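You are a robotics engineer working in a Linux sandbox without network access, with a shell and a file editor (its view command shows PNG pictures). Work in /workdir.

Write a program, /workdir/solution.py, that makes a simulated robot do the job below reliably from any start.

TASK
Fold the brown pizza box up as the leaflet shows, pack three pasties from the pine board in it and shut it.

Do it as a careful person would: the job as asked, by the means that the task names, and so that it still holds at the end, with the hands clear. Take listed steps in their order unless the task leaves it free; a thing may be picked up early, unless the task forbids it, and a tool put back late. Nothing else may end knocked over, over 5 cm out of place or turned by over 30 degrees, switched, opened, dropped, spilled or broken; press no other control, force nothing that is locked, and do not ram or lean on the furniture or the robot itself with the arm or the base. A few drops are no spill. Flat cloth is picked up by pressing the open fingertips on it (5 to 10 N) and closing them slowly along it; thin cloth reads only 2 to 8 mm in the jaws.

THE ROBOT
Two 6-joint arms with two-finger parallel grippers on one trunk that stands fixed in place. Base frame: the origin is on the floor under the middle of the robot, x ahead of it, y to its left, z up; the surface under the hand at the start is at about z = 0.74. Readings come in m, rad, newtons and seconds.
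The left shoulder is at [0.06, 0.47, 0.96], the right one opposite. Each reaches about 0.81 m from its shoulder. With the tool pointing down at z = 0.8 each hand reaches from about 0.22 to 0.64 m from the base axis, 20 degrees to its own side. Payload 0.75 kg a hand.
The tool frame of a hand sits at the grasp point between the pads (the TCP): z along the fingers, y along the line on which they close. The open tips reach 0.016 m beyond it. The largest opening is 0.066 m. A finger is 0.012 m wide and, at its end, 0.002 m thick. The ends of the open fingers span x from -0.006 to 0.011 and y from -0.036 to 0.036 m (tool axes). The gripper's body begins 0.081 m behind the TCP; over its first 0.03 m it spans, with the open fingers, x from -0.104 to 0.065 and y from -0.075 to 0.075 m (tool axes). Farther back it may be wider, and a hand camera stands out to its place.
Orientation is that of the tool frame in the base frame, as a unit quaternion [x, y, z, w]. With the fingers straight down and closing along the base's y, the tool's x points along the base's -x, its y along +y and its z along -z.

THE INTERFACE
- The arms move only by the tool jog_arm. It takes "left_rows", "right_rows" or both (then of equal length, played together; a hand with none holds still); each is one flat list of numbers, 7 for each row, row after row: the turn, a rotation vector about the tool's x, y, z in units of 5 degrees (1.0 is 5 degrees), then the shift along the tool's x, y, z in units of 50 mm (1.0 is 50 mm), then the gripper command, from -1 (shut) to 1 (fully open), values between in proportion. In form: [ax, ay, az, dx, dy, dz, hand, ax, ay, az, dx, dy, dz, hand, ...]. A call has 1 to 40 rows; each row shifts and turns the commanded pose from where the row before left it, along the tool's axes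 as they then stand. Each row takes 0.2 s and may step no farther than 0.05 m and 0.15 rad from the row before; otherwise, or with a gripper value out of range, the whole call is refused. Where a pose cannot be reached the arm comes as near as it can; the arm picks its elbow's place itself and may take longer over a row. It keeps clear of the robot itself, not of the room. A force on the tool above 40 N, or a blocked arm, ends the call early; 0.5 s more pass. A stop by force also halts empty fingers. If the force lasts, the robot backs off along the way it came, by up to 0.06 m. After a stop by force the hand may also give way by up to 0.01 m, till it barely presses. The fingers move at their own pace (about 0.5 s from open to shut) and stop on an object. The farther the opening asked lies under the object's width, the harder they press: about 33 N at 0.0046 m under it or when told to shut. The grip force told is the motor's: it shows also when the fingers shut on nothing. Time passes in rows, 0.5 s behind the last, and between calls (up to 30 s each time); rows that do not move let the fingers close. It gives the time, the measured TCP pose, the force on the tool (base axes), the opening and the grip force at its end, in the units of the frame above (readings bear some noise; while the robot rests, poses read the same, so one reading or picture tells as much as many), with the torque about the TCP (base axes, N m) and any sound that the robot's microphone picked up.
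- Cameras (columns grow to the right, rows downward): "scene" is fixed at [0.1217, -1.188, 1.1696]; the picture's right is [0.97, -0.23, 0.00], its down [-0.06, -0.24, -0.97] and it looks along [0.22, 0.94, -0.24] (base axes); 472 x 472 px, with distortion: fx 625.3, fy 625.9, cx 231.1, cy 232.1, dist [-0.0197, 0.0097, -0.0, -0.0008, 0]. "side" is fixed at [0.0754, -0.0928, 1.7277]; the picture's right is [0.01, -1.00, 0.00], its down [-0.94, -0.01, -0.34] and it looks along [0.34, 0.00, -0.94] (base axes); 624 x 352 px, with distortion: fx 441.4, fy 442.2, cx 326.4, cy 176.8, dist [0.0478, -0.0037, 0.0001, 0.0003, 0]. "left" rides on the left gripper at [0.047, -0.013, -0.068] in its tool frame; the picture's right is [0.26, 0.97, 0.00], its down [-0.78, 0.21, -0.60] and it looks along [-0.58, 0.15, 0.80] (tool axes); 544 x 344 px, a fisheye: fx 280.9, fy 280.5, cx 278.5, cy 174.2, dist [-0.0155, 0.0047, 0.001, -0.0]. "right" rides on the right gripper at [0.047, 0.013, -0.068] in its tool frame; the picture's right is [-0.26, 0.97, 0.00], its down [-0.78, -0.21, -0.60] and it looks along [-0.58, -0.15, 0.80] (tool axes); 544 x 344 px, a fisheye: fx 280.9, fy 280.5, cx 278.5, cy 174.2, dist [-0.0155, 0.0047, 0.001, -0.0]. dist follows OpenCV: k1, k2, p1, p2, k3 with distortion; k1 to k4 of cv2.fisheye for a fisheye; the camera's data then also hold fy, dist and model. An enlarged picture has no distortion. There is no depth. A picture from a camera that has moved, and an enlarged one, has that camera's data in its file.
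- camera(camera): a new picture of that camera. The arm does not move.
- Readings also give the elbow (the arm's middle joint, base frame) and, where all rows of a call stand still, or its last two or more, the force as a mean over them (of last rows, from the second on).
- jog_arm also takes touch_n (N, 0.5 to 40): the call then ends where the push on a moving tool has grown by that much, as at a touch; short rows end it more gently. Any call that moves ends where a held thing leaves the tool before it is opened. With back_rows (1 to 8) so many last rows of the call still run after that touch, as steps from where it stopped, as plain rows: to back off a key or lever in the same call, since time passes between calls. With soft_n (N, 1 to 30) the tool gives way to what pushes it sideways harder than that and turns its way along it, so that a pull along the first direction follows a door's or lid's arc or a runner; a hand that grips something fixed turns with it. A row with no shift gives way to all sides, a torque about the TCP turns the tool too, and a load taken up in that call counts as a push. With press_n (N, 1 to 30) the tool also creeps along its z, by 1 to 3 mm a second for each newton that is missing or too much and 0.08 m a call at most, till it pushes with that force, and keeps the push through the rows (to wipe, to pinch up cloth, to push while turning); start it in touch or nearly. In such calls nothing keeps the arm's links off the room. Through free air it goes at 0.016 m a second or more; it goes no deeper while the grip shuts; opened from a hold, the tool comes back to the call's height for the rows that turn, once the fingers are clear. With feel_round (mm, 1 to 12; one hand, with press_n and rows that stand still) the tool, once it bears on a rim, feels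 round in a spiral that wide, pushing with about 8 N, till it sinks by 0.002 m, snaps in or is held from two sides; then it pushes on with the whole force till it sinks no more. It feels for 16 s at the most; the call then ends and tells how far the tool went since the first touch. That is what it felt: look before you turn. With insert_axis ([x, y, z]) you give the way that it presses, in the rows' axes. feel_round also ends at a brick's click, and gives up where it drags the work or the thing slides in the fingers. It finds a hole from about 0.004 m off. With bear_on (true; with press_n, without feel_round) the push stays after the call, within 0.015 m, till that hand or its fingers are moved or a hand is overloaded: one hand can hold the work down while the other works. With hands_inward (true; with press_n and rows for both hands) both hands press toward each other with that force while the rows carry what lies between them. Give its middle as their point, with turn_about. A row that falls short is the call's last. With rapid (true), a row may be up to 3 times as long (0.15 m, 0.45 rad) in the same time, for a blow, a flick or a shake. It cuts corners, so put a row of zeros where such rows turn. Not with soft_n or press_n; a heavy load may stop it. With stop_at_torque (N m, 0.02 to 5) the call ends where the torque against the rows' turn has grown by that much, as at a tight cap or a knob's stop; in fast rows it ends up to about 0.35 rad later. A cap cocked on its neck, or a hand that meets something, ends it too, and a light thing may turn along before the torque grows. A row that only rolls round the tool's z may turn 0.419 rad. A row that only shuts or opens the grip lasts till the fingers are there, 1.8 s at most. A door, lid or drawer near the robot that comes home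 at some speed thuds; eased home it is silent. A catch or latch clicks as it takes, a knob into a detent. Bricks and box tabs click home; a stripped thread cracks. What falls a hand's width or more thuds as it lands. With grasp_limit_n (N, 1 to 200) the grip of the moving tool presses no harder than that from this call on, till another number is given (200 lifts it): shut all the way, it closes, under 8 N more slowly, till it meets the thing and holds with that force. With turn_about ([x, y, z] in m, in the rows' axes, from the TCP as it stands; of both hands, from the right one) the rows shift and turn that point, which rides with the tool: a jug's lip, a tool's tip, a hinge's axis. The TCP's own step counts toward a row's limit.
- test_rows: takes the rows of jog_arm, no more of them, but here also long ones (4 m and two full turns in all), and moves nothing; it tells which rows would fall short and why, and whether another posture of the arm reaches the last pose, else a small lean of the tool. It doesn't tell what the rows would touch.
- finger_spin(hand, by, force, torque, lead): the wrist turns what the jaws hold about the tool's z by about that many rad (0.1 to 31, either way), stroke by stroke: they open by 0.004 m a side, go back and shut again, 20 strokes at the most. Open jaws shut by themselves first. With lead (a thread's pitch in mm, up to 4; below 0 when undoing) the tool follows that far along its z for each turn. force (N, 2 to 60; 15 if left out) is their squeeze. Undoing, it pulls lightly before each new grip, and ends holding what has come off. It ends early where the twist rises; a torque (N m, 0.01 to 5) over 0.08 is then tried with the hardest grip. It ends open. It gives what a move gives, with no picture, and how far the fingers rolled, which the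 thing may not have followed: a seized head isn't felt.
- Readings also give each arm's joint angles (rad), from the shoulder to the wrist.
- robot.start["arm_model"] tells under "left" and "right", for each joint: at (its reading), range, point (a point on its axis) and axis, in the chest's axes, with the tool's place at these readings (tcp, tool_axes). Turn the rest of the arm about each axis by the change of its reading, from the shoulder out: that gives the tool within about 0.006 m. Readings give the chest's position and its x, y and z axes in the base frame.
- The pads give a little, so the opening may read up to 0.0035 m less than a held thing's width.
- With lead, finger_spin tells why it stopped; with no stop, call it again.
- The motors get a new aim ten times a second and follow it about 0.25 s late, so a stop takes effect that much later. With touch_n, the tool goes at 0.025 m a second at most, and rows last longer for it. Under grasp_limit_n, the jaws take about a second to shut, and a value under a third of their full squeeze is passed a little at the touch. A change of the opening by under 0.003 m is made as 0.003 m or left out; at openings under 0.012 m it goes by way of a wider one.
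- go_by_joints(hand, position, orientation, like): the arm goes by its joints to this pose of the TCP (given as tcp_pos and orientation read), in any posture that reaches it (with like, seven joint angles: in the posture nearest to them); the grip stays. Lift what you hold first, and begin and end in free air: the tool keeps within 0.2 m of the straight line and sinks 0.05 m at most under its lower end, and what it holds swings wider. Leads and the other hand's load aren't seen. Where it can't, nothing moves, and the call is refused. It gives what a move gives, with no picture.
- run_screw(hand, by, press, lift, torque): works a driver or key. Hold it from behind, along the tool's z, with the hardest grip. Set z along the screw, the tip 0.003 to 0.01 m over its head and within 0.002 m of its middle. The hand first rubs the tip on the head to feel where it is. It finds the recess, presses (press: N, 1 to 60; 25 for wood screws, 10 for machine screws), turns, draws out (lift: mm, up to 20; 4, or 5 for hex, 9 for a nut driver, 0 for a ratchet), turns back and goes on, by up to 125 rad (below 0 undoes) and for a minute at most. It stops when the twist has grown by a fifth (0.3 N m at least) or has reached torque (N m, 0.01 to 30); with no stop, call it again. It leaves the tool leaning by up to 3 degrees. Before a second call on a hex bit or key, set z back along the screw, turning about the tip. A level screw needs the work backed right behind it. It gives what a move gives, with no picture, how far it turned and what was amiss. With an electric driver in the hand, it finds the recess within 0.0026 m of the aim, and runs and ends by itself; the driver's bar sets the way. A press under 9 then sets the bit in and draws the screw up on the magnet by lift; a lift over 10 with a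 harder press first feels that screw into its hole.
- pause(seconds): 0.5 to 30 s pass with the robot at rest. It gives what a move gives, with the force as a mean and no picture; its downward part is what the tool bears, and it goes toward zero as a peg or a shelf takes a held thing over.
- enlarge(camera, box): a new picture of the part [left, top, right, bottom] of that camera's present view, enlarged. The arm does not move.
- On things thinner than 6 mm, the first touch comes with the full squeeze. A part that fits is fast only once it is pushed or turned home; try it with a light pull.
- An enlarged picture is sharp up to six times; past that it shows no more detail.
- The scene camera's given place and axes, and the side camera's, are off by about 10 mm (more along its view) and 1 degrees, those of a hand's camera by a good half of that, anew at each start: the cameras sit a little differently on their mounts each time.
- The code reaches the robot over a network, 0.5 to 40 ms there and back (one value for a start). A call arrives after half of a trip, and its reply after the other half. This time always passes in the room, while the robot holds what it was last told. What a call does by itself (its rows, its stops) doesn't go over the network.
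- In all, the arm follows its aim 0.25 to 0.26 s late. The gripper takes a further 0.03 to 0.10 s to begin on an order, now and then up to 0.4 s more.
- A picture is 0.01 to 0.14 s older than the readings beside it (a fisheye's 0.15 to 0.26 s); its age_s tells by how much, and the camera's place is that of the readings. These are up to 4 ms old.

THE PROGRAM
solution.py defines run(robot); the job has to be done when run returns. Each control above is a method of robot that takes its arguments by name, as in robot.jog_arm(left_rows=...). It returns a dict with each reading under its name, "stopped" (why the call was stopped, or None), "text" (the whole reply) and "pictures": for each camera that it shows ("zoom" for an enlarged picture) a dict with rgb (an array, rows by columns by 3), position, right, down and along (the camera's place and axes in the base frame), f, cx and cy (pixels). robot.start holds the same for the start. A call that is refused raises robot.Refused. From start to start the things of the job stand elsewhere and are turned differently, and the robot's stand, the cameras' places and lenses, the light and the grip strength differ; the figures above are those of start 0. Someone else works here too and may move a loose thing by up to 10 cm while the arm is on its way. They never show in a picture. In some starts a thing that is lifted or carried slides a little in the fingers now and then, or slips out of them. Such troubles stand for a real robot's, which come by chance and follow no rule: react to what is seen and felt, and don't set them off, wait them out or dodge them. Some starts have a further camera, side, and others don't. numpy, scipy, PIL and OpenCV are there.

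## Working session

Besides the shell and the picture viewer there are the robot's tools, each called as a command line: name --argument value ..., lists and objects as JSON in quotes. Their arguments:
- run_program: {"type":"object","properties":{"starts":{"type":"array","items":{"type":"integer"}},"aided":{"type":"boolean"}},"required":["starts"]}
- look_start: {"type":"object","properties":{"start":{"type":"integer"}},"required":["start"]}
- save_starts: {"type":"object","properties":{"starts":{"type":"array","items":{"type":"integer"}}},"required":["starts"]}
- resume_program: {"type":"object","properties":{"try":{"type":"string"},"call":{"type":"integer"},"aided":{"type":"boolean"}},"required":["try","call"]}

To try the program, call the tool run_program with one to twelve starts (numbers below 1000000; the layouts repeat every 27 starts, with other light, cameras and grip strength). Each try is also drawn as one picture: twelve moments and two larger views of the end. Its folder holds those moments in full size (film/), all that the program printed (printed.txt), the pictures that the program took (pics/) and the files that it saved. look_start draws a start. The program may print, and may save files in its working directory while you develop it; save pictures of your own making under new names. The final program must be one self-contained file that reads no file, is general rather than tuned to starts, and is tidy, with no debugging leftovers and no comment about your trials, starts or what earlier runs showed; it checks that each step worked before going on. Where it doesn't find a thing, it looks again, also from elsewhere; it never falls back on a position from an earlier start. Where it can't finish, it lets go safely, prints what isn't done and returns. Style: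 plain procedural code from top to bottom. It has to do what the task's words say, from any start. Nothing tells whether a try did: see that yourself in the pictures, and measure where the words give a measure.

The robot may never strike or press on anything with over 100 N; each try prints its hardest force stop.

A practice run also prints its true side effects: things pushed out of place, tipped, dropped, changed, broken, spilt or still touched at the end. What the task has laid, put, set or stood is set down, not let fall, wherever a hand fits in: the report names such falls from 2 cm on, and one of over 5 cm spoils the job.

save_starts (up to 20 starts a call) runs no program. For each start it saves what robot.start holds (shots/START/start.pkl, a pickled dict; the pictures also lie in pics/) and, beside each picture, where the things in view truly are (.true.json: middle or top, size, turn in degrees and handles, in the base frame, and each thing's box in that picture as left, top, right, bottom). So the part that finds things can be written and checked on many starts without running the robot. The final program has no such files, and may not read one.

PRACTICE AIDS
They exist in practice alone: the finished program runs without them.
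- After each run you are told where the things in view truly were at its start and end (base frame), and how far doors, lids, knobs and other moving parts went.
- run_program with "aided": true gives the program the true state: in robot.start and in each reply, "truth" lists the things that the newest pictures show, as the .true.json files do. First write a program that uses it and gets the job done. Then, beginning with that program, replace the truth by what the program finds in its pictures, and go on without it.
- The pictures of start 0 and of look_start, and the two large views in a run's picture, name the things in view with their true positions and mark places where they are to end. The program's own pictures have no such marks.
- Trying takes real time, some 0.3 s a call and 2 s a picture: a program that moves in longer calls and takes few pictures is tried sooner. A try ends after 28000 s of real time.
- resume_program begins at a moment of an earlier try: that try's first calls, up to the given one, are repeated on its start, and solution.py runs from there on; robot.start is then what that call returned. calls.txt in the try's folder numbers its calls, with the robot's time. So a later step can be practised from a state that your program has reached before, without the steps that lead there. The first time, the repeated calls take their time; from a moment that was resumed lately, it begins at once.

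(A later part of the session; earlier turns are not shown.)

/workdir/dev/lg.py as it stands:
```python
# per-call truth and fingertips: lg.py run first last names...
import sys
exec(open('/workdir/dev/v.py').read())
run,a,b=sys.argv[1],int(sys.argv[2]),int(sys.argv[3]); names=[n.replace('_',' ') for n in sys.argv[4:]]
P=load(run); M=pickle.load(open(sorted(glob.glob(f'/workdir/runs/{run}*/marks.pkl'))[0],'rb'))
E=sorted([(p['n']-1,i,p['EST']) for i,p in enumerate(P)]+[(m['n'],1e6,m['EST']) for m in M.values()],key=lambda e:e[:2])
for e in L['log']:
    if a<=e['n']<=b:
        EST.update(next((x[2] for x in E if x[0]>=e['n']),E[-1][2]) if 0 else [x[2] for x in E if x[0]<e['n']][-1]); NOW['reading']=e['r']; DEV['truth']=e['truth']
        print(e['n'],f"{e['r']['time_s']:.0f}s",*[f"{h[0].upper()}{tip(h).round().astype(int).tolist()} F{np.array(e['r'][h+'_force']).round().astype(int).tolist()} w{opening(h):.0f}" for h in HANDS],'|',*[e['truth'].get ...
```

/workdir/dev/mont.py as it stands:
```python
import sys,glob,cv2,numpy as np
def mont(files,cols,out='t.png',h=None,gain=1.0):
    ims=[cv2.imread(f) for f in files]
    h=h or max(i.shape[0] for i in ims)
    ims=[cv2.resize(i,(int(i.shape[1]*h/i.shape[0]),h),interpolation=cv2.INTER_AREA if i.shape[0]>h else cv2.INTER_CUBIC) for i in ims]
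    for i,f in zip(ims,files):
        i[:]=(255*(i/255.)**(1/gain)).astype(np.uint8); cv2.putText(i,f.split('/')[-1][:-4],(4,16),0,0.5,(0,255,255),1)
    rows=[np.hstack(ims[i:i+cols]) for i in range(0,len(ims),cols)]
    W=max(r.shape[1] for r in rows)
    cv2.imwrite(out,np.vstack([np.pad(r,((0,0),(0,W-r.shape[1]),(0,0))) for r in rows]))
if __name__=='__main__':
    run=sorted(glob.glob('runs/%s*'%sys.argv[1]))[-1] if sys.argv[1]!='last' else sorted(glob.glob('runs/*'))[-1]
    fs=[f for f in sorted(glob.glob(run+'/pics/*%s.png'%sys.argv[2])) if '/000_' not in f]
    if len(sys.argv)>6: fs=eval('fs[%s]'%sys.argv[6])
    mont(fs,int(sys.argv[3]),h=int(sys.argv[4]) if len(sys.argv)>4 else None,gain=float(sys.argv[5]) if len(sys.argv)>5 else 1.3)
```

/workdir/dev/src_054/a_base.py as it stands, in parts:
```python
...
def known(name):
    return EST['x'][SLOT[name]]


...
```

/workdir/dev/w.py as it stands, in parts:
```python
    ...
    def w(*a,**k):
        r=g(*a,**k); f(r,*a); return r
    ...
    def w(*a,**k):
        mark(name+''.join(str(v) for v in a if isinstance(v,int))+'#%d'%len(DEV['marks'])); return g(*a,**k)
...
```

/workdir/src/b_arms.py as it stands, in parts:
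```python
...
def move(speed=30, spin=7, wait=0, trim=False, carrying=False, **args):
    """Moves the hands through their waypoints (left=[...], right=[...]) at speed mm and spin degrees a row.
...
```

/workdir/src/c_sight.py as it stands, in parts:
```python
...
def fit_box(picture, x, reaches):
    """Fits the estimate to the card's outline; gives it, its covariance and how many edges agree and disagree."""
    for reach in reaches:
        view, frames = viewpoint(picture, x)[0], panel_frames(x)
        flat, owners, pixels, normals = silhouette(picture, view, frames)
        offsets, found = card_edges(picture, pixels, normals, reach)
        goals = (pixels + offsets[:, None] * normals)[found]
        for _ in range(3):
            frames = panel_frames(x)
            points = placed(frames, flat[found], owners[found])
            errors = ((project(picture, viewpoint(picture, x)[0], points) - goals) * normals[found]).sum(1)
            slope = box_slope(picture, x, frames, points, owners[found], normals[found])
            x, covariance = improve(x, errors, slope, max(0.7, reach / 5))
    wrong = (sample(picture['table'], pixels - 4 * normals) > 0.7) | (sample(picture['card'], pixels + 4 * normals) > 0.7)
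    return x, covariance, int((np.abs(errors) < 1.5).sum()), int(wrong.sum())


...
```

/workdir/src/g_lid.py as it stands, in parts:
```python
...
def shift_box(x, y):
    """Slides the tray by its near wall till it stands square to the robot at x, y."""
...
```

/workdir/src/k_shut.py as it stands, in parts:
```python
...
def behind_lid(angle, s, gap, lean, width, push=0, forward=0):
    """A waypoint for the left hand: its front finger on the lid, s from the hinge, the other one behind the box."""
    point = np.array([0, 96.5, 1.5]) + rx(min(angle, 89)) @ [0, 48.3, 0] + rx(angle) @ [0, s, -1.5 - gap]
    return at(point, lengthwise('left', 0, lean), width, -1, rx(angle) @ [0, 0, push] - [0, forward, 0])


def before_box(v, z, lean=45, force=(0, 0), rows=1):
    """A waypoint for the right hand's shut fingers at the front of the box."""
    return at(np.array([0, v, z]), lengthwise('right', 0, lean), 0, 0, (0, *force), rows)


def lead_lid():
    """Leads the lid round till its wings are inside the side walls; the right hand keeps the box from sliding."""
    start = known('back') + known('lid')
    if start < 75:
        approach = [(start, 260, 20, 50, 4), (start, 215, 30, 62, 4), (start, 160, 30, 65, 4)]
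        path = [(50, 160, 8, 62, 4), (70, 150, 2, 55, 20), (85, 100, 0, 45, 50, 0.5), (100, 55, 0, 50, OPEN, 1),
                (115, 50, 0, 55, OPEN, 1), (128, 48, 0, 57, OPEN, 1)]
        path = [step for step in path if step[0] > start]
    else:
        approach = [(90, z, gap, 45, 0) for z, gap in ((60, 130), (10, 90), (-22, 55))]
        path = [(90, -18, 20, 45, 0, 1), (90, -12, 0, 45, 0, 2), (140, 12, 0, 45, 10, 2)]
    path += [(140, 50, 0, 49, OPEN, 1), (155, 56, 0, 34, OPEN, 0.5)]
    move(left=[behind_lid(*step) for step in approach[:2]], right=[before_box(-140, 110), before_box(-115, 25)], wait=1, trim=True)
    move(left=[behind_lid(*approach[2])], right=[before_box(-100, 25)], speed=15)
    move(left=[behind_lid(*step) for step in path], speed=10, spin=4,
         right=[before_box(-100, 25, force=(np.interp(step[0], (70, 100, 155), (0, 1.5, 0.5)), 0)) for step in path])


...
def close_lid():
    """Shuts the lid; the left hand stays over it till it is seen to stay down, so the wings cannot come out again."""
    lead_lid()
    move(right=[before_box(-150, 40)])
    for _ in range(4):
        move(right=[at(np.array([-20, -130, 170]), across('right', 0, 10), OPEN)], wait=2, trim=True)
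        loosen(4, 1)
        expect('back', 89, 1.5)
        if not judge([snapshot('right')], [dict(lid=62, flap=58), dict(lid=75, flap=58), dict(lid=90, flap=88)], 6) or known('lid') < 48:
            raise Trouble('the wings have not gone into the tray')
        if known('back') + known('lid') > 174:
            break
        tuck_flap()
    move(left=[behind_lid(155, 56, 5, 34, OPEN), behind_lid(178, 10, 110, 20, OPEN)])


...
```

resume_program --try "056_start3" --call 366 --aided true

```text
start 3: the program ran to its end; ended at 704 s after 9 calls; force stops 0; side effects: oven box back is still touched; oven box flap is still touched; picture: runs/058_start3/film.png
truly, at the start (base frame, m): brown pizza box middle [0.464, -0.033, 0.741], turned -12.0 degrees; pasty middle [0.442, -0.323, 0.764], turned -92.0 degrees; brown pizza box inside top [0.465, -0.031, 0.743], turned -12.0 degrees; pasty middle [0.362, -0.326, 0.764], turned -81.0 degrees; pasty middle [0.522, -0.319, 0.764], turned -84.0 degrees; brown pizza box left side middle [0.351, -0.008, 0.741], turned to 0.0 degrees (shut 90.0, open 0.0); brown pizza box left back ear middle [0.377, 0.11, 0.741], turned to 0.0 degrees (shut 90.0, open 0.0); pine board middle [0.442, -0.323, 0.746], turned -87.0 degrees; brown pizza box back wall middle [0.49, 0.085, 0.741], turned to -0.0 degrees (shut 90.0, open 0.0); brown pizza box left front ear middle [0.325, -0.127, 0.741], turned to -0.0 degrees (shut 90.0, open 0.0); brown pizza box inner wall middle [0.427, -0.204, 0.741], turned to 0.0 degrees (shut 90.0, open 0.0); brown pizza box left lid wing middle [0.412, 0.224, 0.741], turned to 0.0 degrees (shut 90.0, open 0.0); brown pizza box wall top middle [0.432, -0.177, 0.741], turned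 to -0.0 degrees (shut 90.0, open 0.0); brown pizza box front wall middle [0.438, -0.151, 0.741], turned to -0.0 degrees (shut 90.0, open 0.0); brown pizza box lid middle [0.515, 0.198, 0.741], turned to 0.0 degrees (shut 90.0, open 0.0); brown pizza box right side middle [0.577, -0.057, 0.741], turned to 0.0 degrees (shut 90.0, open 0.0)
truly, at the end (base frame, m): brown pizza box middle [0.362, -0.098, 0.757], turned -8.0 degrees; pasty middle [0.327, -0.123, 0.765], turned -95.0 degrees; brown pizza box inside top [0.362, -0.097, 0.758], turned -8.0 degrees; pasty middle [0.394, -0.128, 0.766], turned -97.0 degrees; pasty middle [0.372, -0.049, 0.778], turned 172.0 degrees; brown pizza box back wall middle [0.375, -0.001, 0.796], turned to 74.8 degrees (shut 90.0, open 0.0); brown pizza box lid flap middle [0.357, -0.132, 0.964], turned to 45.5 degrees (shut 90.0, open 0.0); brown pizza box left back ear middle [0.309, -0.002, 0.795], turned to 88.4 degrees (shut 90.0, open 0.0); brown pizza box right back ear middle [0.437, -0.019, 0.795], turned to 88.7 degrees (shut 90.0, open 0.0); brown pizza box lid middle [0.368, -0.056, 0.891], turned to 45.2 degrees (shut 90.0, open 0.0); brown pizza box wall top middle [0.349, -0.198, 0.789], turned to 89.3 degrees (shut 90.0, open 0.0); brown pizza box right lid wing middle [0.451, -0.084, 0.882], turned to 91.1 degrees (shut 90.0, open 0.0); brown pizza box left lid wing middle [0.279, -0.061, 0.882], turned to 91.0 degrees (shut 90.0, open 0.0); brown pizza box inner wall middle [0.35, -0.19, 0.767], turned to 89.9 degrees (shut 90.0, open 0.0); brown pizza box front wall middle [0.349, -0.197, 0.765], turned to 89.4 degrees (shut 90.0, open 0.0); brown pizza box left side middle [0.27, -0.09, 0.781], turned to 89.2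 degrees (shut 90.0, open 0.0)
truly, parts that move: brown pizza box left side turns from 90 (shut) to 0 (open) degrees: 0 at the start, 0 to 89.2 on the way, 89.2 at the end; brown pizza box left back ear turns from 90 (shut) to 0 (open) degrees: 0 at the start, 0 to 95.9 on the way, 88.4 at the end; brown pizza box back wall turns from 90 (shut) to 0 (open) degrees: -0 at the start, -0 to 90.7 on the way, 74.8 at the end; brown pizza box left front ear turns from 90 (shut) to 0 (open) degrees: -0 at the start, -0 to -0 on the way, -0 at the end; brown pizza box inner wall turns from 90 (shut) to 0 (open) degrees: 0 at the start, 0 to 89.9 on the way, 89.9 at the end; brown pizza box left lid wing turns from 90 (shut) to 0 (open) degrees: 0 at the start, 0 to 91 on the way, 91 at the end; brown pizza box wall top turns from 90 (shut) to 0 (open) degrees: -0 at the start, -0 to 90 on the way, 89.3 at the end; brown pizza box front wall turns from 90 (shut) to 0 (open) degrees: -0 at the start, -0 to 90.5 on the way, 89.4 at the end
Traceback (most recent call last):
  File "<string>", line 32, in run
  File "solution.py", line 7, in run
    close_lid()
    ~~~~~~~~~^^
  File "/workdir/src/k_shut.py", line 63, in close_lid
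    ra
[end: call 375, 704 s]
   true front=89.4 rim=89.3 inner=89.9 back=74.8 lid=45.2 flap=45.5 near=89.2 nfe=89.6 nbe=88.4 nw=91.0 far=90.3 ffe=90.6 fbe=88.7 fw=91.1 box 362,-98,-8 tilt9 z16 est 380.3,-50.9,-0.3
```

```bash
cd /workdir; cut -c1-250 runs/058*/log.txt; python dev/lg.py 058 366 420 back lid flap
```

```text
   true front=89.4 rim=90.0 inner=89.1 back=51.3 lid=50.4 flap=45.4 near=89.2 nfe=89.6 nbe=86.4 nw=91.0 far=90.4 ffe=90.6 fbe=88.1 fw=91.1 box 377,-47,0 est 380.3,-50.9,-0.3
     est 369  back=52 flap=55 lid=49 [(31, 178), (117, 42), (23, 211), (173, 31), (55, 40), (130, 8), (68, 25), (133, 12), (54, 25), (133, 10), (22, 287), (116, 81)]
[lead_lid#23: call 369, 688 s]
   true front=89.4 rim=89.3 inner=89.9 back=74.8 lid=45.2 flap=45.5 near=89.2 nfe=89.6 nbe=88.4 nw=91.0 far=90.3 ffe=90.6 fbe=88.7 fw=91.1 box 362,-98,-8 tilt9 z16 est 380.3,-50.9,-0.3
     est 375 FAILED flap=55 lid=49 [(2, 58), (7, 57), (4, 71)]
Traceback (most recent call last):
  File "<string>", line 32, in run
  File "solution.py", line 7, in run
    close_lid()
    ~~~~~~~~~^^
  File "/workdir/src/k_shut.py", line 63, in close_lid
    raise Trouble('the wings have not gone into the tray')
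<run_path>.Trouble: the wings have not gone into the tray

[end: call 375, 704 s]
   true front=89.4 rim=89.3 inner=89.9 back=74.8 lid=45.2 flap=45.5 near=89.2 nfe=89.6 nbe=88.4 nw=91.0 far=90.3 ffe=90.6 fbe=88.7 fw=91.1 box 362,-98,-8 tilt9 z16 est 380.3,-50.9,-0.3
[(327, -123, 765, -95, 9), (394, -128, 766, -97, 9), (372, -49, 778, 172, 9)]
367 688s L[-37, 319, 191] F[5, -3, -1] w66 R[-34, -177, 190] F[1, 1, -4] w66 | 51.3 50.4 45.4 box 377,-47,0
370 694s L[1, 191, 57] F[-3, 3, 3] w0 R[3, -117, 28] F[-4, -2, 4] w0 | 51.3 50.4 45.4 box 377,-47,0
371 696s L[-1, 155, 28] F[-3, 2, 3] w0 R[1, -101, 22] F[-3, -2, 4] w0 | 51.3 50.4 45.4 box 377,-47,0
372 699s L[29, 105, 52] F[-5, 19, 4] w64 R[15, -116, 20] F[-3, -13, 4] w0 | 90.7 49.8 45.4 box 399,-61,-5 tilt9 z15
373 700s L[2, 80, 54] F[-4, 6, 1] w66 R[-1, -151, 34] F[4, 1, -6] w0 | 80.5 51.3 45.4 box 373,-93,-3 tilt9 z16
374 704s L[0, 78, 53] F[-4, 4, 1] w66 R[-20, -129, 166] F[0, 1, -4] w66 | 74.8 45.2 45.5 box 362,-98,-8 tilt9 z16
```

```bash
cd /workdir; python - <<'E'
s=open('/workdir/src/k_shut.py').read()
a=s.index("    start = known('back') + known('lid')"); b=s.index("    move(left=[behind_lid(*step) for step in path]")
s=s[:a]+'''    start = known('back') + known('lid')
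    path = [(50, 160, 8, 62, 4), (70, 150, 2, 55, 20), (85, 100, 0, 45, 50, 0.5), (100, 55, 0, 50, OPEN, 1),
            (115, 50, 0, 55, OPEN, 1), (128, 48, 0, 57, OPEN, 1), (140, 50, 0, 49, OPEN, 1), (155, 56, 0, 34, OPEN, 0.5)]
    path = [step for step in path if step[0] > start]
    move(left=[behind_lid(start, 260, 20, 50, 4), behind_lid(start, 215, 30, 62, 4)],
         right=[before_box(-140, 110), before_box(-115, 25)], wait=1, trim=True)
    move(left=[behind_lid(start, 160, 30, 65, 4)], right=[before_box(-100, 25)], speed=15)
'''+s[b:]
s=s.replace('''    for _ in range(4):
        shift_box(380, -55)''','''    for _ in range(3):
        if known('lid') > 30:
            break
        shift_box(380, -55)''')
open('/workdir/src/k_shut.py','w').write(s)
E
cat > solution.py <<'E'
exec(open('/workdir/dev/h.py').read()); exec(open('/workdir/dev/w.py').read())
E
```

```text
(no output)
```

run_program --starts '[0,1,2,4]' --aided true

```text
start 0: the program ran to its end; ended at 634 s after 314 calls; force stops 0; side effects: pasty broken; picture: runs/059_start0/film.png
truly, at the start (base frame, m): brown pizza box middle [0.374, -0.015, 0.741], turned -1.0 degrees; pasty middle [0.516, -0.297, 0.764], turned -88.0 degrees; brown pizza box inside top [0.374, -0.014, 0.743], turned -1.0 degrees; pasty middle [0.436, -0.296, 0.764], turned -96.0 degrees; pasty middle [0.356, -0.295, 0.764], turned -85.0 degrees; pine board middle [0.436, -0.296, 0.746], turned -91.0 degrees; brown pizza box back wall middle [0.377, 0.105, 0.741], turned to -0.0 degrees (shut 90.0, open 0.0); brown pizza box left side middle [0.259, -0.013, 0.741], turned to 0.0 degrees (shut 90.0, open 0.0); brown pizza box left back ear middle [0.262, 0.108, 0.741], turned to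 0.0 degrees (shut 90.0, open 0.0); brown pizza box right side middle [0.49, -0.018, 0.741], turned to 0.0 degrees (shut 90.0, open 0.0); brown pizza box right back ear middle [0.493, 0.102, 0.741], turned to 0.0 degrees (shut 90.0, open 0.0); brown pizza box front wall middle [0.372, -0.136, 0.741], turned to -0.0 degrees (shut 90.0, open 0.0); brown pizza box inner wall middle [0.37, -0.19, 0.741], turned to 0.0 degrees (shut 90.0, open 0.0); brown pizza box left front ear middle [0.256, -0.135, 0.741], turned to -0.0 degrees (shut 90.0, open 0.0); brown pizza box wall top middle [0.371, -0.163, 0.741], turned to -0.0 degrees (shut 90.0, open 0.0); brown pizza box lid middle [0.38, 0.221, 0.741], turned to 0.0 degrees (shut 90.0, open 0.0)
truly, at the end (base frame, m): brown pizza box middle [0.376, -0.059, 0.741], turned 0.0 degrees; pasty middle [0.343, -0.084, 0.755], turned -93.0 degrees; brown pizza box inside top [0.376, -0.058, 0.743], turned 0.0 degrees; pasty middle [0.409, -0.085, 0.755], turned -89.0 degrees; pasty middle [0.37, -0.001, 0.755], turned 177.0 degrees; brown pizza box wall top middle [0.376, -0.153, 0.79], turned to 89.0 degrees (shut 90.0, open 0.0); brown pizza box left front ear middle [0.314, -0.153, 0.766], turned to 89.6 degrees (shut 90.0, open 0.0); brown pizza box front wall middle [0.376, -0.156, 0.766], turned to 89.4 degrees (shut 90.0, open 0.0); brown pizza box lid flap middle [0.376, -0.145, 0.77], turned to 87.0 degrees (shut 90.0, open 0.0); brown pizza box inner wall middle [0.376, -0.149, 0.766], turned to 90.1 degrees (shut 90.0, open 0.0); brown pizza box right front ear middle [0.439, -0.153, 0.766], turned to 89.6 degrees (shut 90.0, open 0.0); pine board middle [0.432, -0.295, 0.746], turned -91.0 degrees; brown pizza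 box lid middle [0.376, -0.052, 0.789], turned to 92.6 degrees (shut 90.0, open 0.0); brown pizza box left lid wing middle [0.291, -0.056, 0.771], turned to 96.0 degrees (shut 90.0, open 0.0); brown pizza box left side middle [0.284, -0.059, 0.766], turned to 89.2 degrees (shut 90.0, open 0.0); brown pizza box right side middle [0.468, -0.059, 0.766], turned to 89.2 degrees (shut 90.0, open 0.0)
truly, parts that move: brown pizza box back wall turns from 90 (shut) to 0 (open) degrees: -0 at the start, -0 to 90.5 on the way, 87.4 at the end; brown pizza box left side turns from 90 (shut) to 0 (open) degrees: 0 at the start, 0 to 146.8 on the way, 89.2 at the end; brown pizza box left back ear turns from 90 (shut) to 0 (open) degrees: 0 at the start, -28.1 to 157.1 on the way, 89.4 at the end; brown pizza box right side turns from 90 (shut) to 0 (open) degrees: 0 at the start, 0 to 142.6 on the way, 89.2 at the end; brown pizza box right back ear turns from 90 (shut) to 0 (open) degrees: 0 at the start, -18.1 to 161.7 on the way, 89.4 at the end; brown pizza box front wall turns from 90 (shut) to 0 (open) degrees: -0 at the start, -0 to 90.5 on the way, 89.4 at the end; brown pizza box inner wall turns from 90 (shut) to 0 (open) degrees: 0 at the start, 0 to 109.4 on the way, 90.1 at the end; brown pizza box left front ear turns from 90 (shut) to 0 (open) degrees: -0 at the start, -28 to 155.4 on the way, 89.6 at the end
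Stopped, because the lid does not stay shut. Not done: shut the box
[end: call 314, 634 s]
   true front=89.4 rim=89.0 inner=90.1 back=87.4 lid=92.6 flap=87.0 near=89.2 nfe=89.6 nbe=89.4 nw=96.0 far=89.2 ffe=89.6 fbe=89.4 fw=95.9 box 376,-59,0 est 379.6,-58.8,0.6

start 1: the program ran to its end; ended at 144 s after 91 calls; force stops 1, the hardest at 40 N; side effects: none; picture: runs/059_start1/film.png
truly, at the start (base frame, m): brown pizza box middle [0.329, -0.002, 0.741], turned -23.0 degrees; pasty middle [0.537, -0.321, 0.764], turned -74.0 degrees; brown pizza box inside top [0.33, -0.001, 0.743], turned -23.0 degrees; pasty middle [0.381, -0.356, 0.764], turned -71.0 degrees; pasty middle [0.459, -0.338, 0.764], turned -82.0 degrees; brown pizza box left side middle [0.223, 0.044, 0.741], turned to 0.0 degrees (shut 90.0, open 0.0); brown pizza box front wall middle [0.281, -0.113, 0.741], turned to -0.0 degrees (shut 90.0, open 0.0); brown pizza box wall top middle [0.27, -0.138, 0.741], turned to -0.0 degrees (shut 90.0, open 0.0); brown pizza box left front ear middle [0.175, -0.069, 0.741], turned to -0.0 degrees (shut 90.0, open 0.0); brown pizza box inner wall middle [0.26, -0.163, 0.741], turned to 0.0 degrees (shut 90.0, open 0.0); brown pizza box right side middle [0.435, -0.048, 0.741], turned to 0.0 degrees (shut 90.0, open 0.0); brown pizza box back wall middle [0.377, 0.109, 0.741], turned to -0.0 degrees (shut 90.0, open 0.0); brown pizza box left back ear middle [0.271, 0.154, 0.741], turned to 0.0 degrees (shut 90.0, open 0.0); brown pizza box right front ear middle [0.387, -0.16, 0.741], turned to -0.0 degrees (shut 90.0, open 0.0); brown pizza box right back ear middle [0.483, 0.062, 0.741], turned to 0.0 degrees (shut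 90.0, open 0.0); pine board middle [0.459, -0.338, 0.746], turned -77.0 degrees
truly, at the end (base frame, m): brown pizza box middle [0.388, 0.015, 0.741], turned 4.0 degrees; pasty middle [0.537, -0.321, 0.764], turned -74.0 degrees; brown pizza box inside top [0.388, 0.017, 0.743], turned 4.0 degrees; pasty middle [0.381, -0.356, 0.764], turned -71.0 degrees; pasty middle [0.459, -0.338, 0.764], turned -82.0 degrees; brown pizza box lid middle [0.372, 0.251, 0.742], turned to -0.0 degrees (shut 90.0, open 0.0); brown pizza box front wall middle [0.395, -0.106, 0.742], turned to 0.1 degrees (shut 90.0, open 0.0); brown pizza box wall top middle [0.397, -0.133, 0.742], turned to -0.1 degrees (shut 90.0, open 0.0); brown pizza box left front ear middle [0.294, -0.112, 0.765], turned to -17.3 degrees (shut 90.0, open 0.0); brown pizza box lid flap middle [0.365, 0.362, 0.742], turned to 0.3 degrees (shut 90.0, open 0.0); brown pizza box left lid wing middle [0.267, 0.247, 0.742], turned to 0.4 degrees (shut 90.0, open 0.0); brown pizza box left side middle [0.295, 0.009, 0.766], turned to 87.5 degrees (shut 90.0, open 0.0); brown pizza box right lid wing middle [0.478, 0.261, 0.742], turned to 0.5 degrees (shut 90.0, open 0.0); brown pizza box inner wall middle [0.399, -0.16, 0.742], turned to 0.1 degrees (shut 90.0, open 0.0); brown pizza box right front ear middle [0.509, -0.1, 0.75], turned to 0.0 degrees (shut 90.0, open 0.0); brown pizza box back wall middle [0.38, 0.136, 0.742], turned to 0.0 degrees (shut 90.0, open 0.0)
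truly, parts that move: brown pizza box left side turns from 90 (shut) to 0 (open) degrees: 0 at the start, 0 to 149.3 on the way, 87.5 at the end; brown pizza box front wall turns from 90 (shut) to 0 (open) degrees: -0 at the start, -0 to 0.2 on the way, 0.1 at the end; brown pizza box wall top turns from 90 (shut) to 0 (open) degrees: -0 at the start, -0.1 to -0 on the way, -0.1 at the end; brown pizza box left front ear turns from 90 (shut) to 0 (open) degrees: -0 at the start, -38.1 to -0 on the way, -17.3 at the end; brown pizza box inner wall turns from 90 (shut) to 0 (open) degrees: 0 at the start, 0 to 0.1 on the way, 0.1 at the end; brown pizza box right side turns from 90 (shut) to 0 (open) degrees: 0 at the start, 0 to 46.4 on the way, 20.4 at the end; brown pizza box back wall turns from 90 (shut) to 0 (open) degrees: -0 at the start, -0 to 0.3 on the way, 0 at the end; brown pizza box left back ear turns from 90 (shut) to 0 (open) degrees: 0 at the start, -38.9 to 0.1 on the way, -18.6 at the end
Stopped, because stopped in row 9 (left hand): the force on the tool passed its limit at 40 N (the readings are from after the stop); the commanded pose is now the measured one. Not done: fold the sid
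[end: call 91, 144 s]
   true near=87.5 nfe=-17.3 nbe=-18.6 far=20.4 box 388,15,4 est 377.5,16.2,3.5

start 2: the program ran to its end; ended at 453 s after 238 calls; force stops 2, the hardest at 47 N; side effects: none; picture: runs/059_start2/film.png
truly, at the start (base frame, m): brown pizza box middle [0.353, 0.025, 0.741], turned -19.0 degrees; pasty middle [0.472, -0.351, 0.764], turned -101.0 degrees; brown pizza box inside top [0.354, 0.027, 0.743], turned -19.0 degrees; pasty middle [0.317, -0.312, 0.764], turned -98.0 degrees; pasty middle [0.395, -0.332, 0.764], turned -109.0 degrees; brown pizza box front wall middle [0.313, -0.089, 0.741], turned to -0.0 degrees (shut 90.0, open 0.0); brown pizza box left side middle [0.244, 0.064, 0.741], turned to 0.0 degrees (shut 90.0, open 0.0); brown pizza box left front ear middle [0.203, -0.052, 0.741], turned to -0.0 degrees (shut 90.0, open 0.0); brown pizza box wall top middle [0.304, -0.114, 0.741], turned to -0.0 degrees (shut 90.0, open 0.0); pine board middle [0.395, -0.332, 0.746], turned -104.0 degrees; brown pizza box inner wall middle [0.295, -0.14, 0.741], turned to 0.0 degrees (shut 90.0, open 0.0); brown pizza box right side middle [0.462, -0.013, 0.741], turned to 0.0 degrees (shut 90.0, open 0.0); brown pizza box right front ear middle [0.421, -0.129, 0.741], turned to -0.0 degrees (shut 90.0, open 0.0); brown pizza box back wall middle [0.393, 0.139, 0.741], turned to -0.0 degrees (shut 90.0, open 0.0); brown pizza box left back ear middle [0.284, 0.177, 0.741], turned to 0.0 degrees (shut 90.0, open 0.0); brown pizza box right back ear middle [0.502, 0.1, 0.741], turned to 0.0 degrees (shut 90.0, open 0.0)
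truly, at the end (base frame, m): brown pizza box middle [0.394, 0.016, 0.741], turned -3.0 degrees; pasty middle [0.472, -0.351, 0.764], turned -101.0 degrees; brown pizza box inside top [0.394, 0.018, 0.743], turned -3.0 degrees; pasty middle [0.317, -0.312, 0.764], turned -98.0 degrees; pasty middle [0.395, -0.332, 0.764], turned -109.0 degrees; brown pizza box wall top middle [0.388, -0.109, 0.783], turned to 48.9 degrees (shut 90.0, open 0.0); brown pizza box inner wall middle [0.389, -0.086, 0.792], turned to 63.9 degrees (shut 90.0, open 0.0); brown pizza box left back ear middle [0.332, 0.116, 0.767], turned to 82.3 degrees (shut 90.0, open 0.0); brown pizza box front wall middle [0.389, -0.095, 0.76], turned to 51.5 degrees (shut 90.0, open 0.0); brown pizza box left front ear middle [0.326, -0.077, 0.767], turned to 84.9 degrees (shut 90.0, open 0.0); brown pizza box back wall middle [0.399, 0.137, 0.742], turned to 0.1 degrees (shut 90.0, open 0.0); brown pizza box right front ear middle [0.455, -0.083, 0.769], turned to 84.3 degrees (shut 90.0, open 0.0); brown pizza box right back ear middle [0.466, 0.108, 0.768], turned to 86.7 degrees (shut 90.0, open 0.0); brown pizza box lid middle [0.405, 0.252, 0.742], turned to -0.2 degrees (shut 90.0, open 0.0); brown pizza box left lid wing middle [0.299, 0.26, 0.742], turned to 0.4 degrees (shut 90.0, open 0.0); brown pizza box left side middle [0.301, 0.021, 0.766], turned to 86.9 degrees (shut 90.0, open 0.0)
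truly, parts that move: brown pizza box front wall turns from 90 (shut) to 0 (open) degrees: -0 at the start, -0 to 91.5 on the way, 51.5 at the end; brown pizza box left side turns from 90 (shut) to 0 (open) degrees: 0 at the start, 0 to 146.7 on the way, 86.9 at the end; brown pizza box left front ear turns from 90 (shut) to 0 (open) degrees: -0 at the start, -27.9 to 157.6 on the way, 84.9 at the end; brown pizza box wall top turns from 90 (shut) to 0 (open) degrees: -0 at the start, -0.3 to 96.3 on the way, 48.9 at the end; brown pizza box inner wall turns from 90 (shut) to 0 (open) degrees: 0 at the start, -0.2 to 111.1 on the way, 63.9 at the end; brown pizza box right side turns from 90 (shut) to 0 (open) degrees: 0 at the start, 0 to 140.1 on the way, 83.5 at the end; brown pizza box right front ear turns from 90 (shut) to 0 (open) degrees: -0 at the start, -11.7 to 161.2 on the way, 84.3 at the end; brown pizza box back wall turns from 90 (shut) to 0 (open) degrees: -0 at the start, -0.2 to 2.8 on the way, 0.1 at the end
Stopped, because the front wall does not lock. Not done: fold and lock the front wall; raise the back wall and the lid; fold the wings and the flap; pack the pasties; shut the box
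[end: call 238, 454 s]
   true front=51.5 rim=48.9 inner=63.9 near=86.9 nfe=84.9 nbe=82.3 far=83.5 ffe=84.3 fbe=86.7 box 394,16,-3 est 396.4,22.8,-2.4

start 4: the program ran to its end; ended at 30 s after 23 calls; force stops 1, the hardest at 40 N; side effects: none; picture: runs/059_start4/film.png
truly, at the start (base frame, m): brown pizza box middle [0.423, 0.022, 0.741], turned 19.0 degrees; pasty middle [0.529, -0.318, 0.764], turned -93.0 degrees; brown pizza box inside top [0.422, 0.024, 0.743], turned 19.0 degrees; pasty middle [0.45, -0.309, 0.764], turned -101.0 degrees; pasty middle [0.37, -0.301, 0.764], turned -90.0 degrees; brown pizza box left back ear middle [0.274, 0.098, 0.741], turned to 0.0 degrees (shut 90.0, open 0.0); pine board middle [0.45, -0.309, 0.746], turned -96.0 degrees; brown pizza box left side middle [0.314, -0.016, 0.741], turned to 0.0 degrees (shut 90.0, open 0.0); brown pizza box back wall middle [0.383, 0.136, 0.741], turned to -0.0 degrees (shut 90.0, open 0.0); brown pizza box left lid wing middle [0.244, 0.213, 0.741], turned to 0.0 degrees (shut 90.0, open 0.0); brown pizza box left front ear middle [0.354, -0.131, 0.741], turned to -0.0 degrees (shut 90.0, open 0.0); brown pizza box lid middle [0.345, 0.245, 0.741], turned to -0.0 degrees (shut 90.0, open 0.0); brown pizza box front wall middle [0.463, -0.092, 0.741], turned to -0.0 degrees (shut 90.0, open 0.0); brown pizza box right back ear middle [0.492, 0.174, 0.741], turned to 0.0 degrees (shut 90.0, open 0.0); brown pizza box inner wall middle [0.48, -0.143, 0.741], turned to 0.0 degrees (shut 90.0, open 0.0); brown pizza box right side middle [0.532, 0.06, 0.741], turned to 0.0 degrees (shut 90.0, open 0.0)
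truly, at the end (base frame, m): brown pizza box middle [0.442, 0.009, 0.742], turned 10.0 degrees; pasty middle [0.529, -0.318, 0.764], turned -93.0 degrees; brown pizza box inside top [0.441, 0.011, 0.743], turned 10.0 degrees; pasty middle [0.45, -0.309, 0.764], turned -101.0 degrees; pasty middle [0.37, -0.301, 0.764], turned -90.0 degrees; brown pizza box lid middle [0.401, 0.242, 0.741], turned to 0.0 degrees (shut 90.0, open 0.0); brown pizza box front wall middle [0.462, -0.11, 0.742], turned to 0.0 degrees (shut 90.0, open 0.0); brown pizza box wall top middle [0.467, -0.137, 0.742], turned to -0.0 degrees (shut 90.0, open 0.0); brown pizza box lid flap middle [0.382, 0.351, 0.742], turned to 0.3 degrees (shut 90.0, open 0.0); brown pizza box inner wall middle [0.472, -0.163, 0.742], turned to -0.0 degrees (shut 90.0, open 0.0); brown pizza box right lid wing middle [0.505, 0.263, 0.742], turned to 0.3 degrees (shut 90.0, open 0.0); brown pizza box left lid wing middle [0.296, 0.227, 0.742], turned to 0.6 degrees (shut 90.0, open 0.0); brown pizza box back wall middle [0.421, 0.128, 0.742], turned to -0.0 degrees (shut 90.0, open 0.0); brown pizza box left front ear middle [0.349, -0.131, 0.742], turned to 0.0 degrees (shut 90.0, open 0.0); brown pizza box right front ear middle [0.577, -0.092, 0.742], turned to 0.0 degrees (shut 90.0, open 0.0); brown pizza box left side middle [0.328, -0.011, 0.742], turned to 0.2 degrees (shut 90.0, open 0.0)
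truly, parts that move: brown pizza box left back ear turns from 90 (shut) to 0 (open) degrees: 0 at the start, 0 to 0 on the way, 0 at the end; brown pizza box left side turns from 90 (shut) to 0 (open) degrees: 0 at the start, 0 to 0.2 on the way, 0.2 at the end; brown pizza box back wall turns from 90 (shut) to 0 (open) degrees: -0 at the start, -0 to -0 on the way, -0 at the end; brown pizza box left lid wing turns from 90 (shut) to 0 (open) degrees: 0 at the start, 0 to 0.6 on the way, 0.6 at the end; brown pizza box left front ear turns from 90 (shut) to 0 (open) degrees: -0 at the start, -0 to -0 on the way, 0 at the end; brown pizza box lid turns from 90 (shut) to 0 (open) degrees: -0 at the start, -0 to -0 on the way, 0 at the end; brown pizza box front wall turns from 90 (shut) to 0 (open) degrees: -0 at the start, -0 to -0 on the way, 0 at the end; brown pizza box right back ear turns from 90 (shut) to 0 (open) degrees: 0 at the start, 0 to 0 on the way, 0 at the end
Stopped, because stopped in row 15 (left hand): the force on the tool passed its limit at 40 N (the readings are from after the stop); the commanded pose is now the measured one. Not done: fold the si
[end: call 23, 30 s]
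   true  box 442,9,10 est 424.4,24.9,20.1
```

```bash
cd /workdir; ls runs | tail -5
```

```text
058_start3
059_start0
059_start1
059_start2
059_start4
```

```bash
cd /workdir; sed -i 's/def angles(): print(.*/def angles(): print("   true"," ".join(f"{short(n)}={DEV['"'"'truth'"'"'].get(n,0):.0f}" for n in NAMES[1:] if abs(DEV["truth"].get(n,0))>2),tb(),eb())\ndef short(n): return "".join(w[0] for w in n.split()) if " " in n else n[:2]/' dev/h.py; cut -c1-260 runs/059_start0/log.txt | grep -v '^\[' | sed 's/front=89.4 rim=[0-9.]* inner=[0-9.]*//; s/near=89.* nbe=[0-9.]*//'; python dev/lg.py 059_start4 10 22; python dev/lg.py 059_start1 76 86
```

```text
   true  box 374,-15,-1 est 377.3,-12.6,-0.8
     est 15  [(171, 7), (170, 1), (173, 32), (262, 6), (144, 25), (221, 0), (124, 36), (187, 5), (142, 31), (206, 2)]
   slid 27 box 435,17,-1 est 437.3,20.3,-0.5 [(251, 4), (178, 7), (246, 2), (177, 5)]
   true near=21.2 box 436,16,-1 est 439.0,19.3,-0.7
     est 41  near=20 [(184, 6), (246, 2), (183, 9), (246, 2)]
   slid 41 box 436,16,-1 est 439.0,19.3,-0.7 []
   true near=86.8 nfe=-12.9 nbe=-13.0 box 437,16,-1 est 439.1,18.9,-0.5
     est 51  near=87 near back ear=-13 near front ear=-13 [(212, 7), (259, 6), (142, 51), (209, 41)]
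   slid 57 box 389,17,-1 est 391.1,19.7,-0.6 [(249, 3), (202, 10)]
   true near=86.3 nfe=-12.9 nbe=-13.0 far=21.8 box 381,12,3 est 383.3,15.0,3.1
     est 71  far=21 [(210, 13), (248, 14), (210, 13), (248, 14)]
   slid 77 box 401,17,0 est 402.6,20.3,0.6 [(245, 3), (206, 13)]
   true near=86.3 nfe=-12.8 nbe=-12.9 far=84.3 ffe=-6.3 fbe=-6.3 box 401,18,0 est 402.4,21.5,1.1
     est 87  far=85 far back ear=-7 far front ear=-7 [(218, 17), (246, 1), (186, 26), (226, 23)]
   slid 87 box 401,18,0 est 402.4,21.5,1.1 []
   true near=86.2 nfe=-12.8 nbe=-12.9 far=84.5 ffe=87.7 fbe=-6.3 box 399,19,0 est 401.7,21.7,0.7
     est 97  far front ear=83 [(199, 18), (240, 3), (193, 42), (229, 22)]
   slid 97 box 399,19,0 est 401.7,21.7,0.7 []
   true near=87.0 nfe=83.7 nbe=-12.9 far=84.5 ffe=87.6 fbe=-6.3 box 397,19,0 est 400.1,21.8,0.5
     est 107  near front ear=82 [(172, 9), (242, 4), (170, 37), (231, 25)]
   slid 107 box 397,19,0 est 400.1,21.8,0.5 []
   true near=86.9 nfe=83.7 nbe=-12.9 far=84.7 ffe=87.6 fbe=84.1 box 398,19,0 est 400.4,21.8,0.7
     est 117  far back ear=82 [(170, 8), (239, 1), (158, 23), (232, 8)]
   slid 117 box 398,19,0 est 400.4,21.8,0.7 []
   true near=87.3 nfe=83.7 nbe=83.6 far=84.6 ffe=87.6 fbe=84.0 box 397,18,0 est 399.8,21.5,0.7
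     est 127  near back ear=82 [(188, 3), (244, 0), (170, 25), (245, 1)]
   slid 127 box 397,18,0 est 399.8,21.5,0.7 []
  !! 137 stopped in row 30 (right hand): the held thing left the tool; the commanded pose is now the measured one
  !! 144 heard: click, click
   true front=89.5 rim=79.5 inner=99.5  far=88.8 ffe=89.6 fbe=83.9 box 400,22,1 est 403.7,24.1,1.8
     est 149  front=88 inner=90 rim=90 [(167, 4), (245, 0), (208, 40), (227, 28), (112, 17), (156, 72), (136, 4), (157, 63)]
   true   far=89.2 ffe=89.6 fbe=83.9 box 400,22,1 est 404.4,23.9,1.9
     est 155  front=90 inner=90 rim=90 [(164, 6), (223, 3), (173, 39), (217, 13)]
   true  back=36.0  far=89.1 ffe=89.6 fbe=84.5 box 402,18,1 est 403.6,21.9,1.0
     est 168  back=36 [(203, 2), (74, 4), (201, 2), (74, 4)]
   true  back=36.1 lid=-3.8  nw=125.6 far=89.1 ffe=89.6 fbe=84.5 box 401,20,0 est 403.2,23.5,0.7
     est 177  near wing=74 [(196, 1), (80, 4)]
   true  back=36.3 lid=-2.2  nw=125.6 far=89.1 ffe=89.6 fbe=84.5 fw=127.9 box 403,23,1 est 405.6,27.7,1.5
     est 186  far wing=70 [(200, 0), (75, 9)]
   true  back=33.8  nw=172.0 far=89.1 ffe=89.6 fbe=84.1 fw=127.9 box 403,23,1 est 406.5,28.6,1.1
     est 194  near wing=95 [(199, 2), (105, 3)]
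   true  back=32.2  nw=172.0 far=89.1 ffe=89.6 fbe=84.1 fw=172.0 box 405,25,1 est 408.2,31.8,1.5
     est 202  far wing=97 [(201, 2), (107, 2)]
   true  back=32.2 flap=59.9  nw=96.4 far=89.1 ffe=89.6 fbe=84.0 fw=96.3 box 405,25,1 est 407.9,32.3,1.3
     est 211  flap=60 [(223, 2), (105, 1)]
   true  back=32.2 flap=59.9  nw=96.4 far=89.1 ffe=89.6 fbe=84.0 fw=96.3 box 375,-58,0 est 379.1,-52.8,0.9
     est 219  [(183, 27), (110, 4)]
   sees 221 [] true [(516, -297, 764, -88, 0), (436, -296, 764, -96, 0), (356, -295, 764, -85, 0)]
   sees 223 [(362, -291, 95, 93, 44, 3231, 12), (441, -292, 86, 94, 47, 3381, 12), (518, -292, 96, 94, 44, 3084, 12)] true [(516, -297, 764, -88, 0), (436, -296, 764, -96, 0), (356, -295, 764, -85, 0)]
   sees 225 [(361, -292, 96, 92, 46, 3267, 12), (436, -300, 75, 79, 47, 2675, 12), (520, -292, 89, 95, 50, 3559, 12)] true [(516, -297, 764, -88, 0), (436, -296, 764, -96, 0), (356, -295, 764, -85, 0)]
carry_pasty: the pasty is not in the jaws
   true  back=32.2 flap=59.9  nw=96.4 far=89.1 ffe=89.6 fbe=84.0 fw=96.2 box 375,-58,0 est 379.4,-52.8,1.0
     est 236  [(176, 25), (109, 4)]
   sees 238 [] true [(512, -297, 764, -88, 0), (432, -296, 764, -96, 0), (352, -294, 764, -84, 0)]
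   sees 240 [(358, -291, 96, 93, 39, 2850, 12), (438, -291, 87, 93, 47, 3393, 12), (515, -292, 94, 93, 44, 3188, 12)] true [(512, -297, 764, -88, 0), (432, -296, 764, -96, 0), (352, -294, 764, -84, 0)]
   sees 242 [(357, -292, 96, 92, 42, 2868, 12), (433, -298, 75, 81, 47, 2706, 12), (517, -292, 89, 95, 51, 3543, 12)] true [(512, -297, 764, -88, 0), (432, -296, 764, -96, 0), (352, -294, 764, -84, 0)]
   true  back=32.3 flap=59.9  nw=96.4 far=89.1 ffe=89.6 fbe=84.0 fw=96.2 box 376,-58,0 est 379.4,-52.6,0.9
     est 251  [(176, 42), (117, 2)]
   sees 253 [(349, -81, 90, 87, 38, 2544, 12)] true [(343, -82, 755, -92, 0), (432, -296, 764, -96, 0), (512, -297, 764, -88, 0)]
   sees 255 [(438, -291, 86, 94, 47, 3426, 12), (515, -292, 94, 93, 45, 3264, 12)] true [(343, -82, 755, -92, 0), (432, -296, 764, -96, 0), (512, -297, 764, -88, 0)]
   sees 257 [(438, -292, 85, 92, 47, 3273, 12), (517, -290, 99, 93, 49, 2621, 12)] true [(343, -82, 755, -92, 0), (432, -296, 764, -96, 0), (512, -297, 764, -88, 0)]
   true  back=32.3 flap=59.9  nw=96.3 far=89.1 ffe=89.6 fbe=84.0 fw=96.2 box 376,-58,1 est 379.8,-52.4,0.9
     est 266  [(173, 26), (112, 5)]
   sees 268 [(349, -81, 90, 86, 36, 2504, 12), (411, -81, 94, 87, 44, 3015, 12)] true [(344, -82, 755, -92, 0), (409, -83, 755, -89, 0), (512, -297, 764, -88, 0)]
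   sees 270 [(514, -292, 95, 94, 44, 3237, 12)] true [(344, -82, 755, -92, 0), (409, -83, 755, -89, 0), (512, -297, 764, -88, 0)]
   sees 272 [(517, -292, 93, 93, 47, 3327, 12)] true [(344, -82, 755, -92, 0), (409, -83, 755, -89, 0), (512, -297, 764, -88, 0)]
   true  back=32.3 flap=59.9  nw=96.3 far=89.1 ffe=89.6 fbe=84.0 fw=96.2 box 377,-57,0 est 380.0,-51.1,0.9
     est 281  [(201, 15), (110, 4)]
   sees 283 [(373, 2, 179, 89, 51, 3444, 12), (349, -79, 90, 87, 38, 2517, 12), (411, -78, 95, 87, 44, 2961, 12)] true [(344, -81, 755, -92, 0), (410, -82, 755, -89, 0), (370, 1, 755, 178, 0)]
   true  back=90.5 lid=57.5 flap=59.9  nw=96.3 far=89.1 ffe=89.6 fbe=90.0 fw=96.2 box 377,-54,0 est 379.9,-51.8,1.2
     est 290  flap=58 lid=60 [(228, 0), (230, 0), (173, 33)]
   true  back=87.4 lid=92.6 flap=87.0  nw=96.0 far=89.2 ffe=89.6 fbe=89.4 fw=95.9 box 376,-59,0 est 378.3,-57.9,0.8
     est 304  flap=60 lid=89 [(247, 0), (244, 0), (213, 0)]
   true  back=87.4 lid=92.6 flap=87.0  nw=96.0 far=89.2 ffe=89.6 fbe=89.4 fw=95.9 box 376,-59,0 est 379.6,-58.8,0.6
     est 308  back=88 flap=55 lid=78 [(178, 57), (243, 30), (170, 51), (263, 30), (86, 59), (178, 47), (48, 74), (179, 70), (36, 82), (179, 86), (96, 202), (179, 112)]
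Stopped, because the lid does not stay shut. Not done: shut the box
   true  back=87.4 lid=92.6 flap=87.0  nw=96.0 far=89.2 ffe=89.6 fbe=89.4 fw=95.9 box 376,-59,0 est 379.6,-58.8,0.6
10 13s L[59, 140, 97] F[-8, 4, 0] w66 R[-61, -190, 99] F[-7, -4, 0] w66 | box 423,22,19
13 16s L[15, 149, 72] F[7, -5, -2] w66 R[-102, -171, 68] F[5, 4, -4] w66 | box 423,22,19
16 18s L[-1, 235, 21] F[0, -1, 2] w0 R[-1, -57, 21] F[0, 0, 2] w0 | box 423,22,19
17 22s L[53, 213, 4] F[4, -2, 1] w0 R[-2, -78, 5] F[-6, -4, 1] w0 | box 440,10,10
18 23s L[57, 209, 5] F[-1, 0, 8] w16 R[-2, -78, 6] F[-3, -3, 0] w0 | box 442,8,10
19 24s L[56, 226, 47] F[5, -4, -3] w16 R[-2, -77, 6] F[-3, -2, 1] w0 | box 442,9,10
20 26s L[56, 224, 110] F[-1, 0, -5] w16 R[-2, -77, 6] F[-3, -3, 1] w0 | box 442,9,10
21 27s L[56, 224, 110] F[0, 0, -4] w16 R[1, -77, 7] F[6, 5, -4] w16 | box 442,9,10
22 28s L[56, 223, 110] F[1, 0, -4] w16 R[-2, -93, 53] F[8, 7, -3] w16 | box 442,9,10
76 120s L[104, 75, 8] F[8, -7, 8] w46 R[106, -73, 7] F[3, 3, 3] w52 | box 381,17,1
77 122s L[97, 76, 13] F[9, -8, 9] w45 R[105, -72, 7] F[3, 3, 4] w52 | box 378,16,2
78 125s L[92, 76, 18] F[7, -6, 9] w45 R[105, -72, 7] F[3, 3, 5] w52 | box 377,15,3
79 128s L[116, 72, 58] F[-8, 6, 0] w66 R[105, -72, 7] F[3, 3, 6] w52 | box 376,14,4
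80 129s L[116, 71, 58] F[-9, 6, 1] w66 R[118, -71, 67] F[-8, -6, 1] w66 | box 376,14,4
81 131s L[-37, 174, 128] F[6, -5, -1] w66 R[-30, -167, 135] F[4, 5, -1] w66 | box 376,14,4
84 134s L[-35, 228, 21] F[1, -1, 3] w0 R[-12, -66, 19] F[0, 1, 3] w0 | box 376,14,4
85 136s L[-24, 229, 4] F[4, -2, 0] w0 R[0, -65, 3] F[5, 4, -1] w0 | box 388,15,4
86 138s L[-20, 229, 4] F[-1, 2, 13] w17 R[-1, -65, 3] F[5, 4, -1] w0 | box 388,15,4
```

```bash
cd /workdir; cat runs/059_start4/log.txt | cut -c1-250; cat runs/059_start1/log.txt | cut -c1-250; sed -n 15,19p runs/059_start4/calls.txt | cut -c1-300; ls runs/059_start4/film runs/059_start4/pics | head -60; python - <<'E'
import sys,glob; sys.path.insert(0,'dev')
from mont import mont
mont([sorted(glob.glob('runs/059_start4/film/*'))[i] for i in (6,7,8)]+[sorted(glob.glob('runs/059_start1/film/*'))[i] for i in (9,10,11)],3,h=472,gain=1.2)
E
```

```text
[survey#0: call 0, 0 s]
   true  box 423,22,19 est 424.4,24.9,20.1
     est 15  [(151, 7), (164, 0), (141, 8), (185, 7), (149, 8), (204, 5), (134, 19), (180, 27), (136, 12), (168, 23)]
[fold_sides#1: call 15, 16 s]
  !! 17 stopped in row 15 (left hand): the force on the tool passed its limit at 40 N (the readings are from after the stop); the commanded pose is now the measured one
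Stopped, because stopped in row 15 (left hand): the force on the tool passed its limit at 40 N (the readings are from after the stop); the commanded pose is now the measured one. Not done: fold the side walls; fold the ears; fold and lock the front w
[end: call 23, 30 s]
   true  box 442,9,10 est 424.4,24.9,20.1
[(529, -318, 764, -93, 0), (450, -309, 764, -101, 0), (370, -301, 764, -90, 0)]
[survey#0: call 0, 0 s]
   true  box 329,-2,-23 est 330.7,-1.4,-23.7
     est 15  [(174, 4), (116, 0), (186, 4), (259, 3), (160, 13), (211, 9), (132, 1), (200, 1), (145, 9), (214, 4)]
[fold_sides#1: call 15, 16 s]
   slid 33 box 441,14,1 est 443.1,16.1,0.5 [(230, 1), (165, 3), (234, 2), (173, 5), (229, 3), (176, 3)]
[prise_wall-1#2: call 33, 43 s]
   true near=22.7 box 443,12,1 est 445.9,13.4,0.3
     est 47  near=20 [(179, 6), (241, 1), (180, 6), (241, 1)]
   slid 53 box 436,22,0 est 438.9,24.3,-0.4 [(233, 3), (167, 6)]
[sweep_wall-19#3: call 53, 74 s]
   true near=88.1 nfe=-17.3 nbe=-18.6 box 437,22,0 est 439.4,23.4,-0.1
     est 63  near=89 near back ear=-18 near front ear=-17 [(213, 2), (262, 0), (141, 54), (203, 48)]
   slid 69 box 391,18,-1 est 392.2,19.7,-0.7 [(263, 2), (201, 12)]
[prise_wall1#4: call 69, 109 s]
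   true near=87.6 nfe=-17.3 nbe=-18.6 far=20.4 box 376,14,4 est 377.5,16.2,3.5
     est 83  far=19 [(212, 5), (244, 2), (213, 7), (245, 2)]
  !! 85 stopped in row 9 (left hand): the force on the tool passed its limit at 40 N (the readings are from after the stop); the commanded pose is now the measured one
Stopped, because stopped in row 9 (left hand): the force on the tool passed its limit at 40 N (the readings are from after the stop); the commanded pose is now the measured one. Not done: fold the side walls; fold the ears; fold and lock the front wa
[end: call 91, 144 s]
   true near=87.5 nfe=-17.3 nbe=-18.6 far=20.4 box 388,15,4 est 377.5,16.2,3.5
[(537, -321, 764, -74, 0), (381, -356, 764, -71, 0), (459, -338, 764, -82, 0)]
15 15.8 s camera
16 18.2 s jog_arm
17 21.7 s jog_arm
18 22.8 s jog_arm
19 24.1 s jog_arm
runs/059_start4/film:
00_0s.png
01_0s.png
02_8s.png
03_8s.png
04_13s.png
05_13s.png
06_22s.png
07_22s.png
08_27s.png
09_27s.png
10_30s.png
11_30s.png

runs/059_start4/pics:
000_left.json
000_left.png
000_right.json
000_right.png
000_scene.json
000_scene.png
000_side.json
000_side.png
002_left.json
002_left.png
003_right.json
003_right.png
006_left.json
006_left.png
007_right.json
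007_right.png
009_left.json
009_left.png
010_right.json
010_right.png
013_left.json
013_left.png
014_right.json
014_right.png
016_left.json
016_left.png
017_right.json
017_right.png
```

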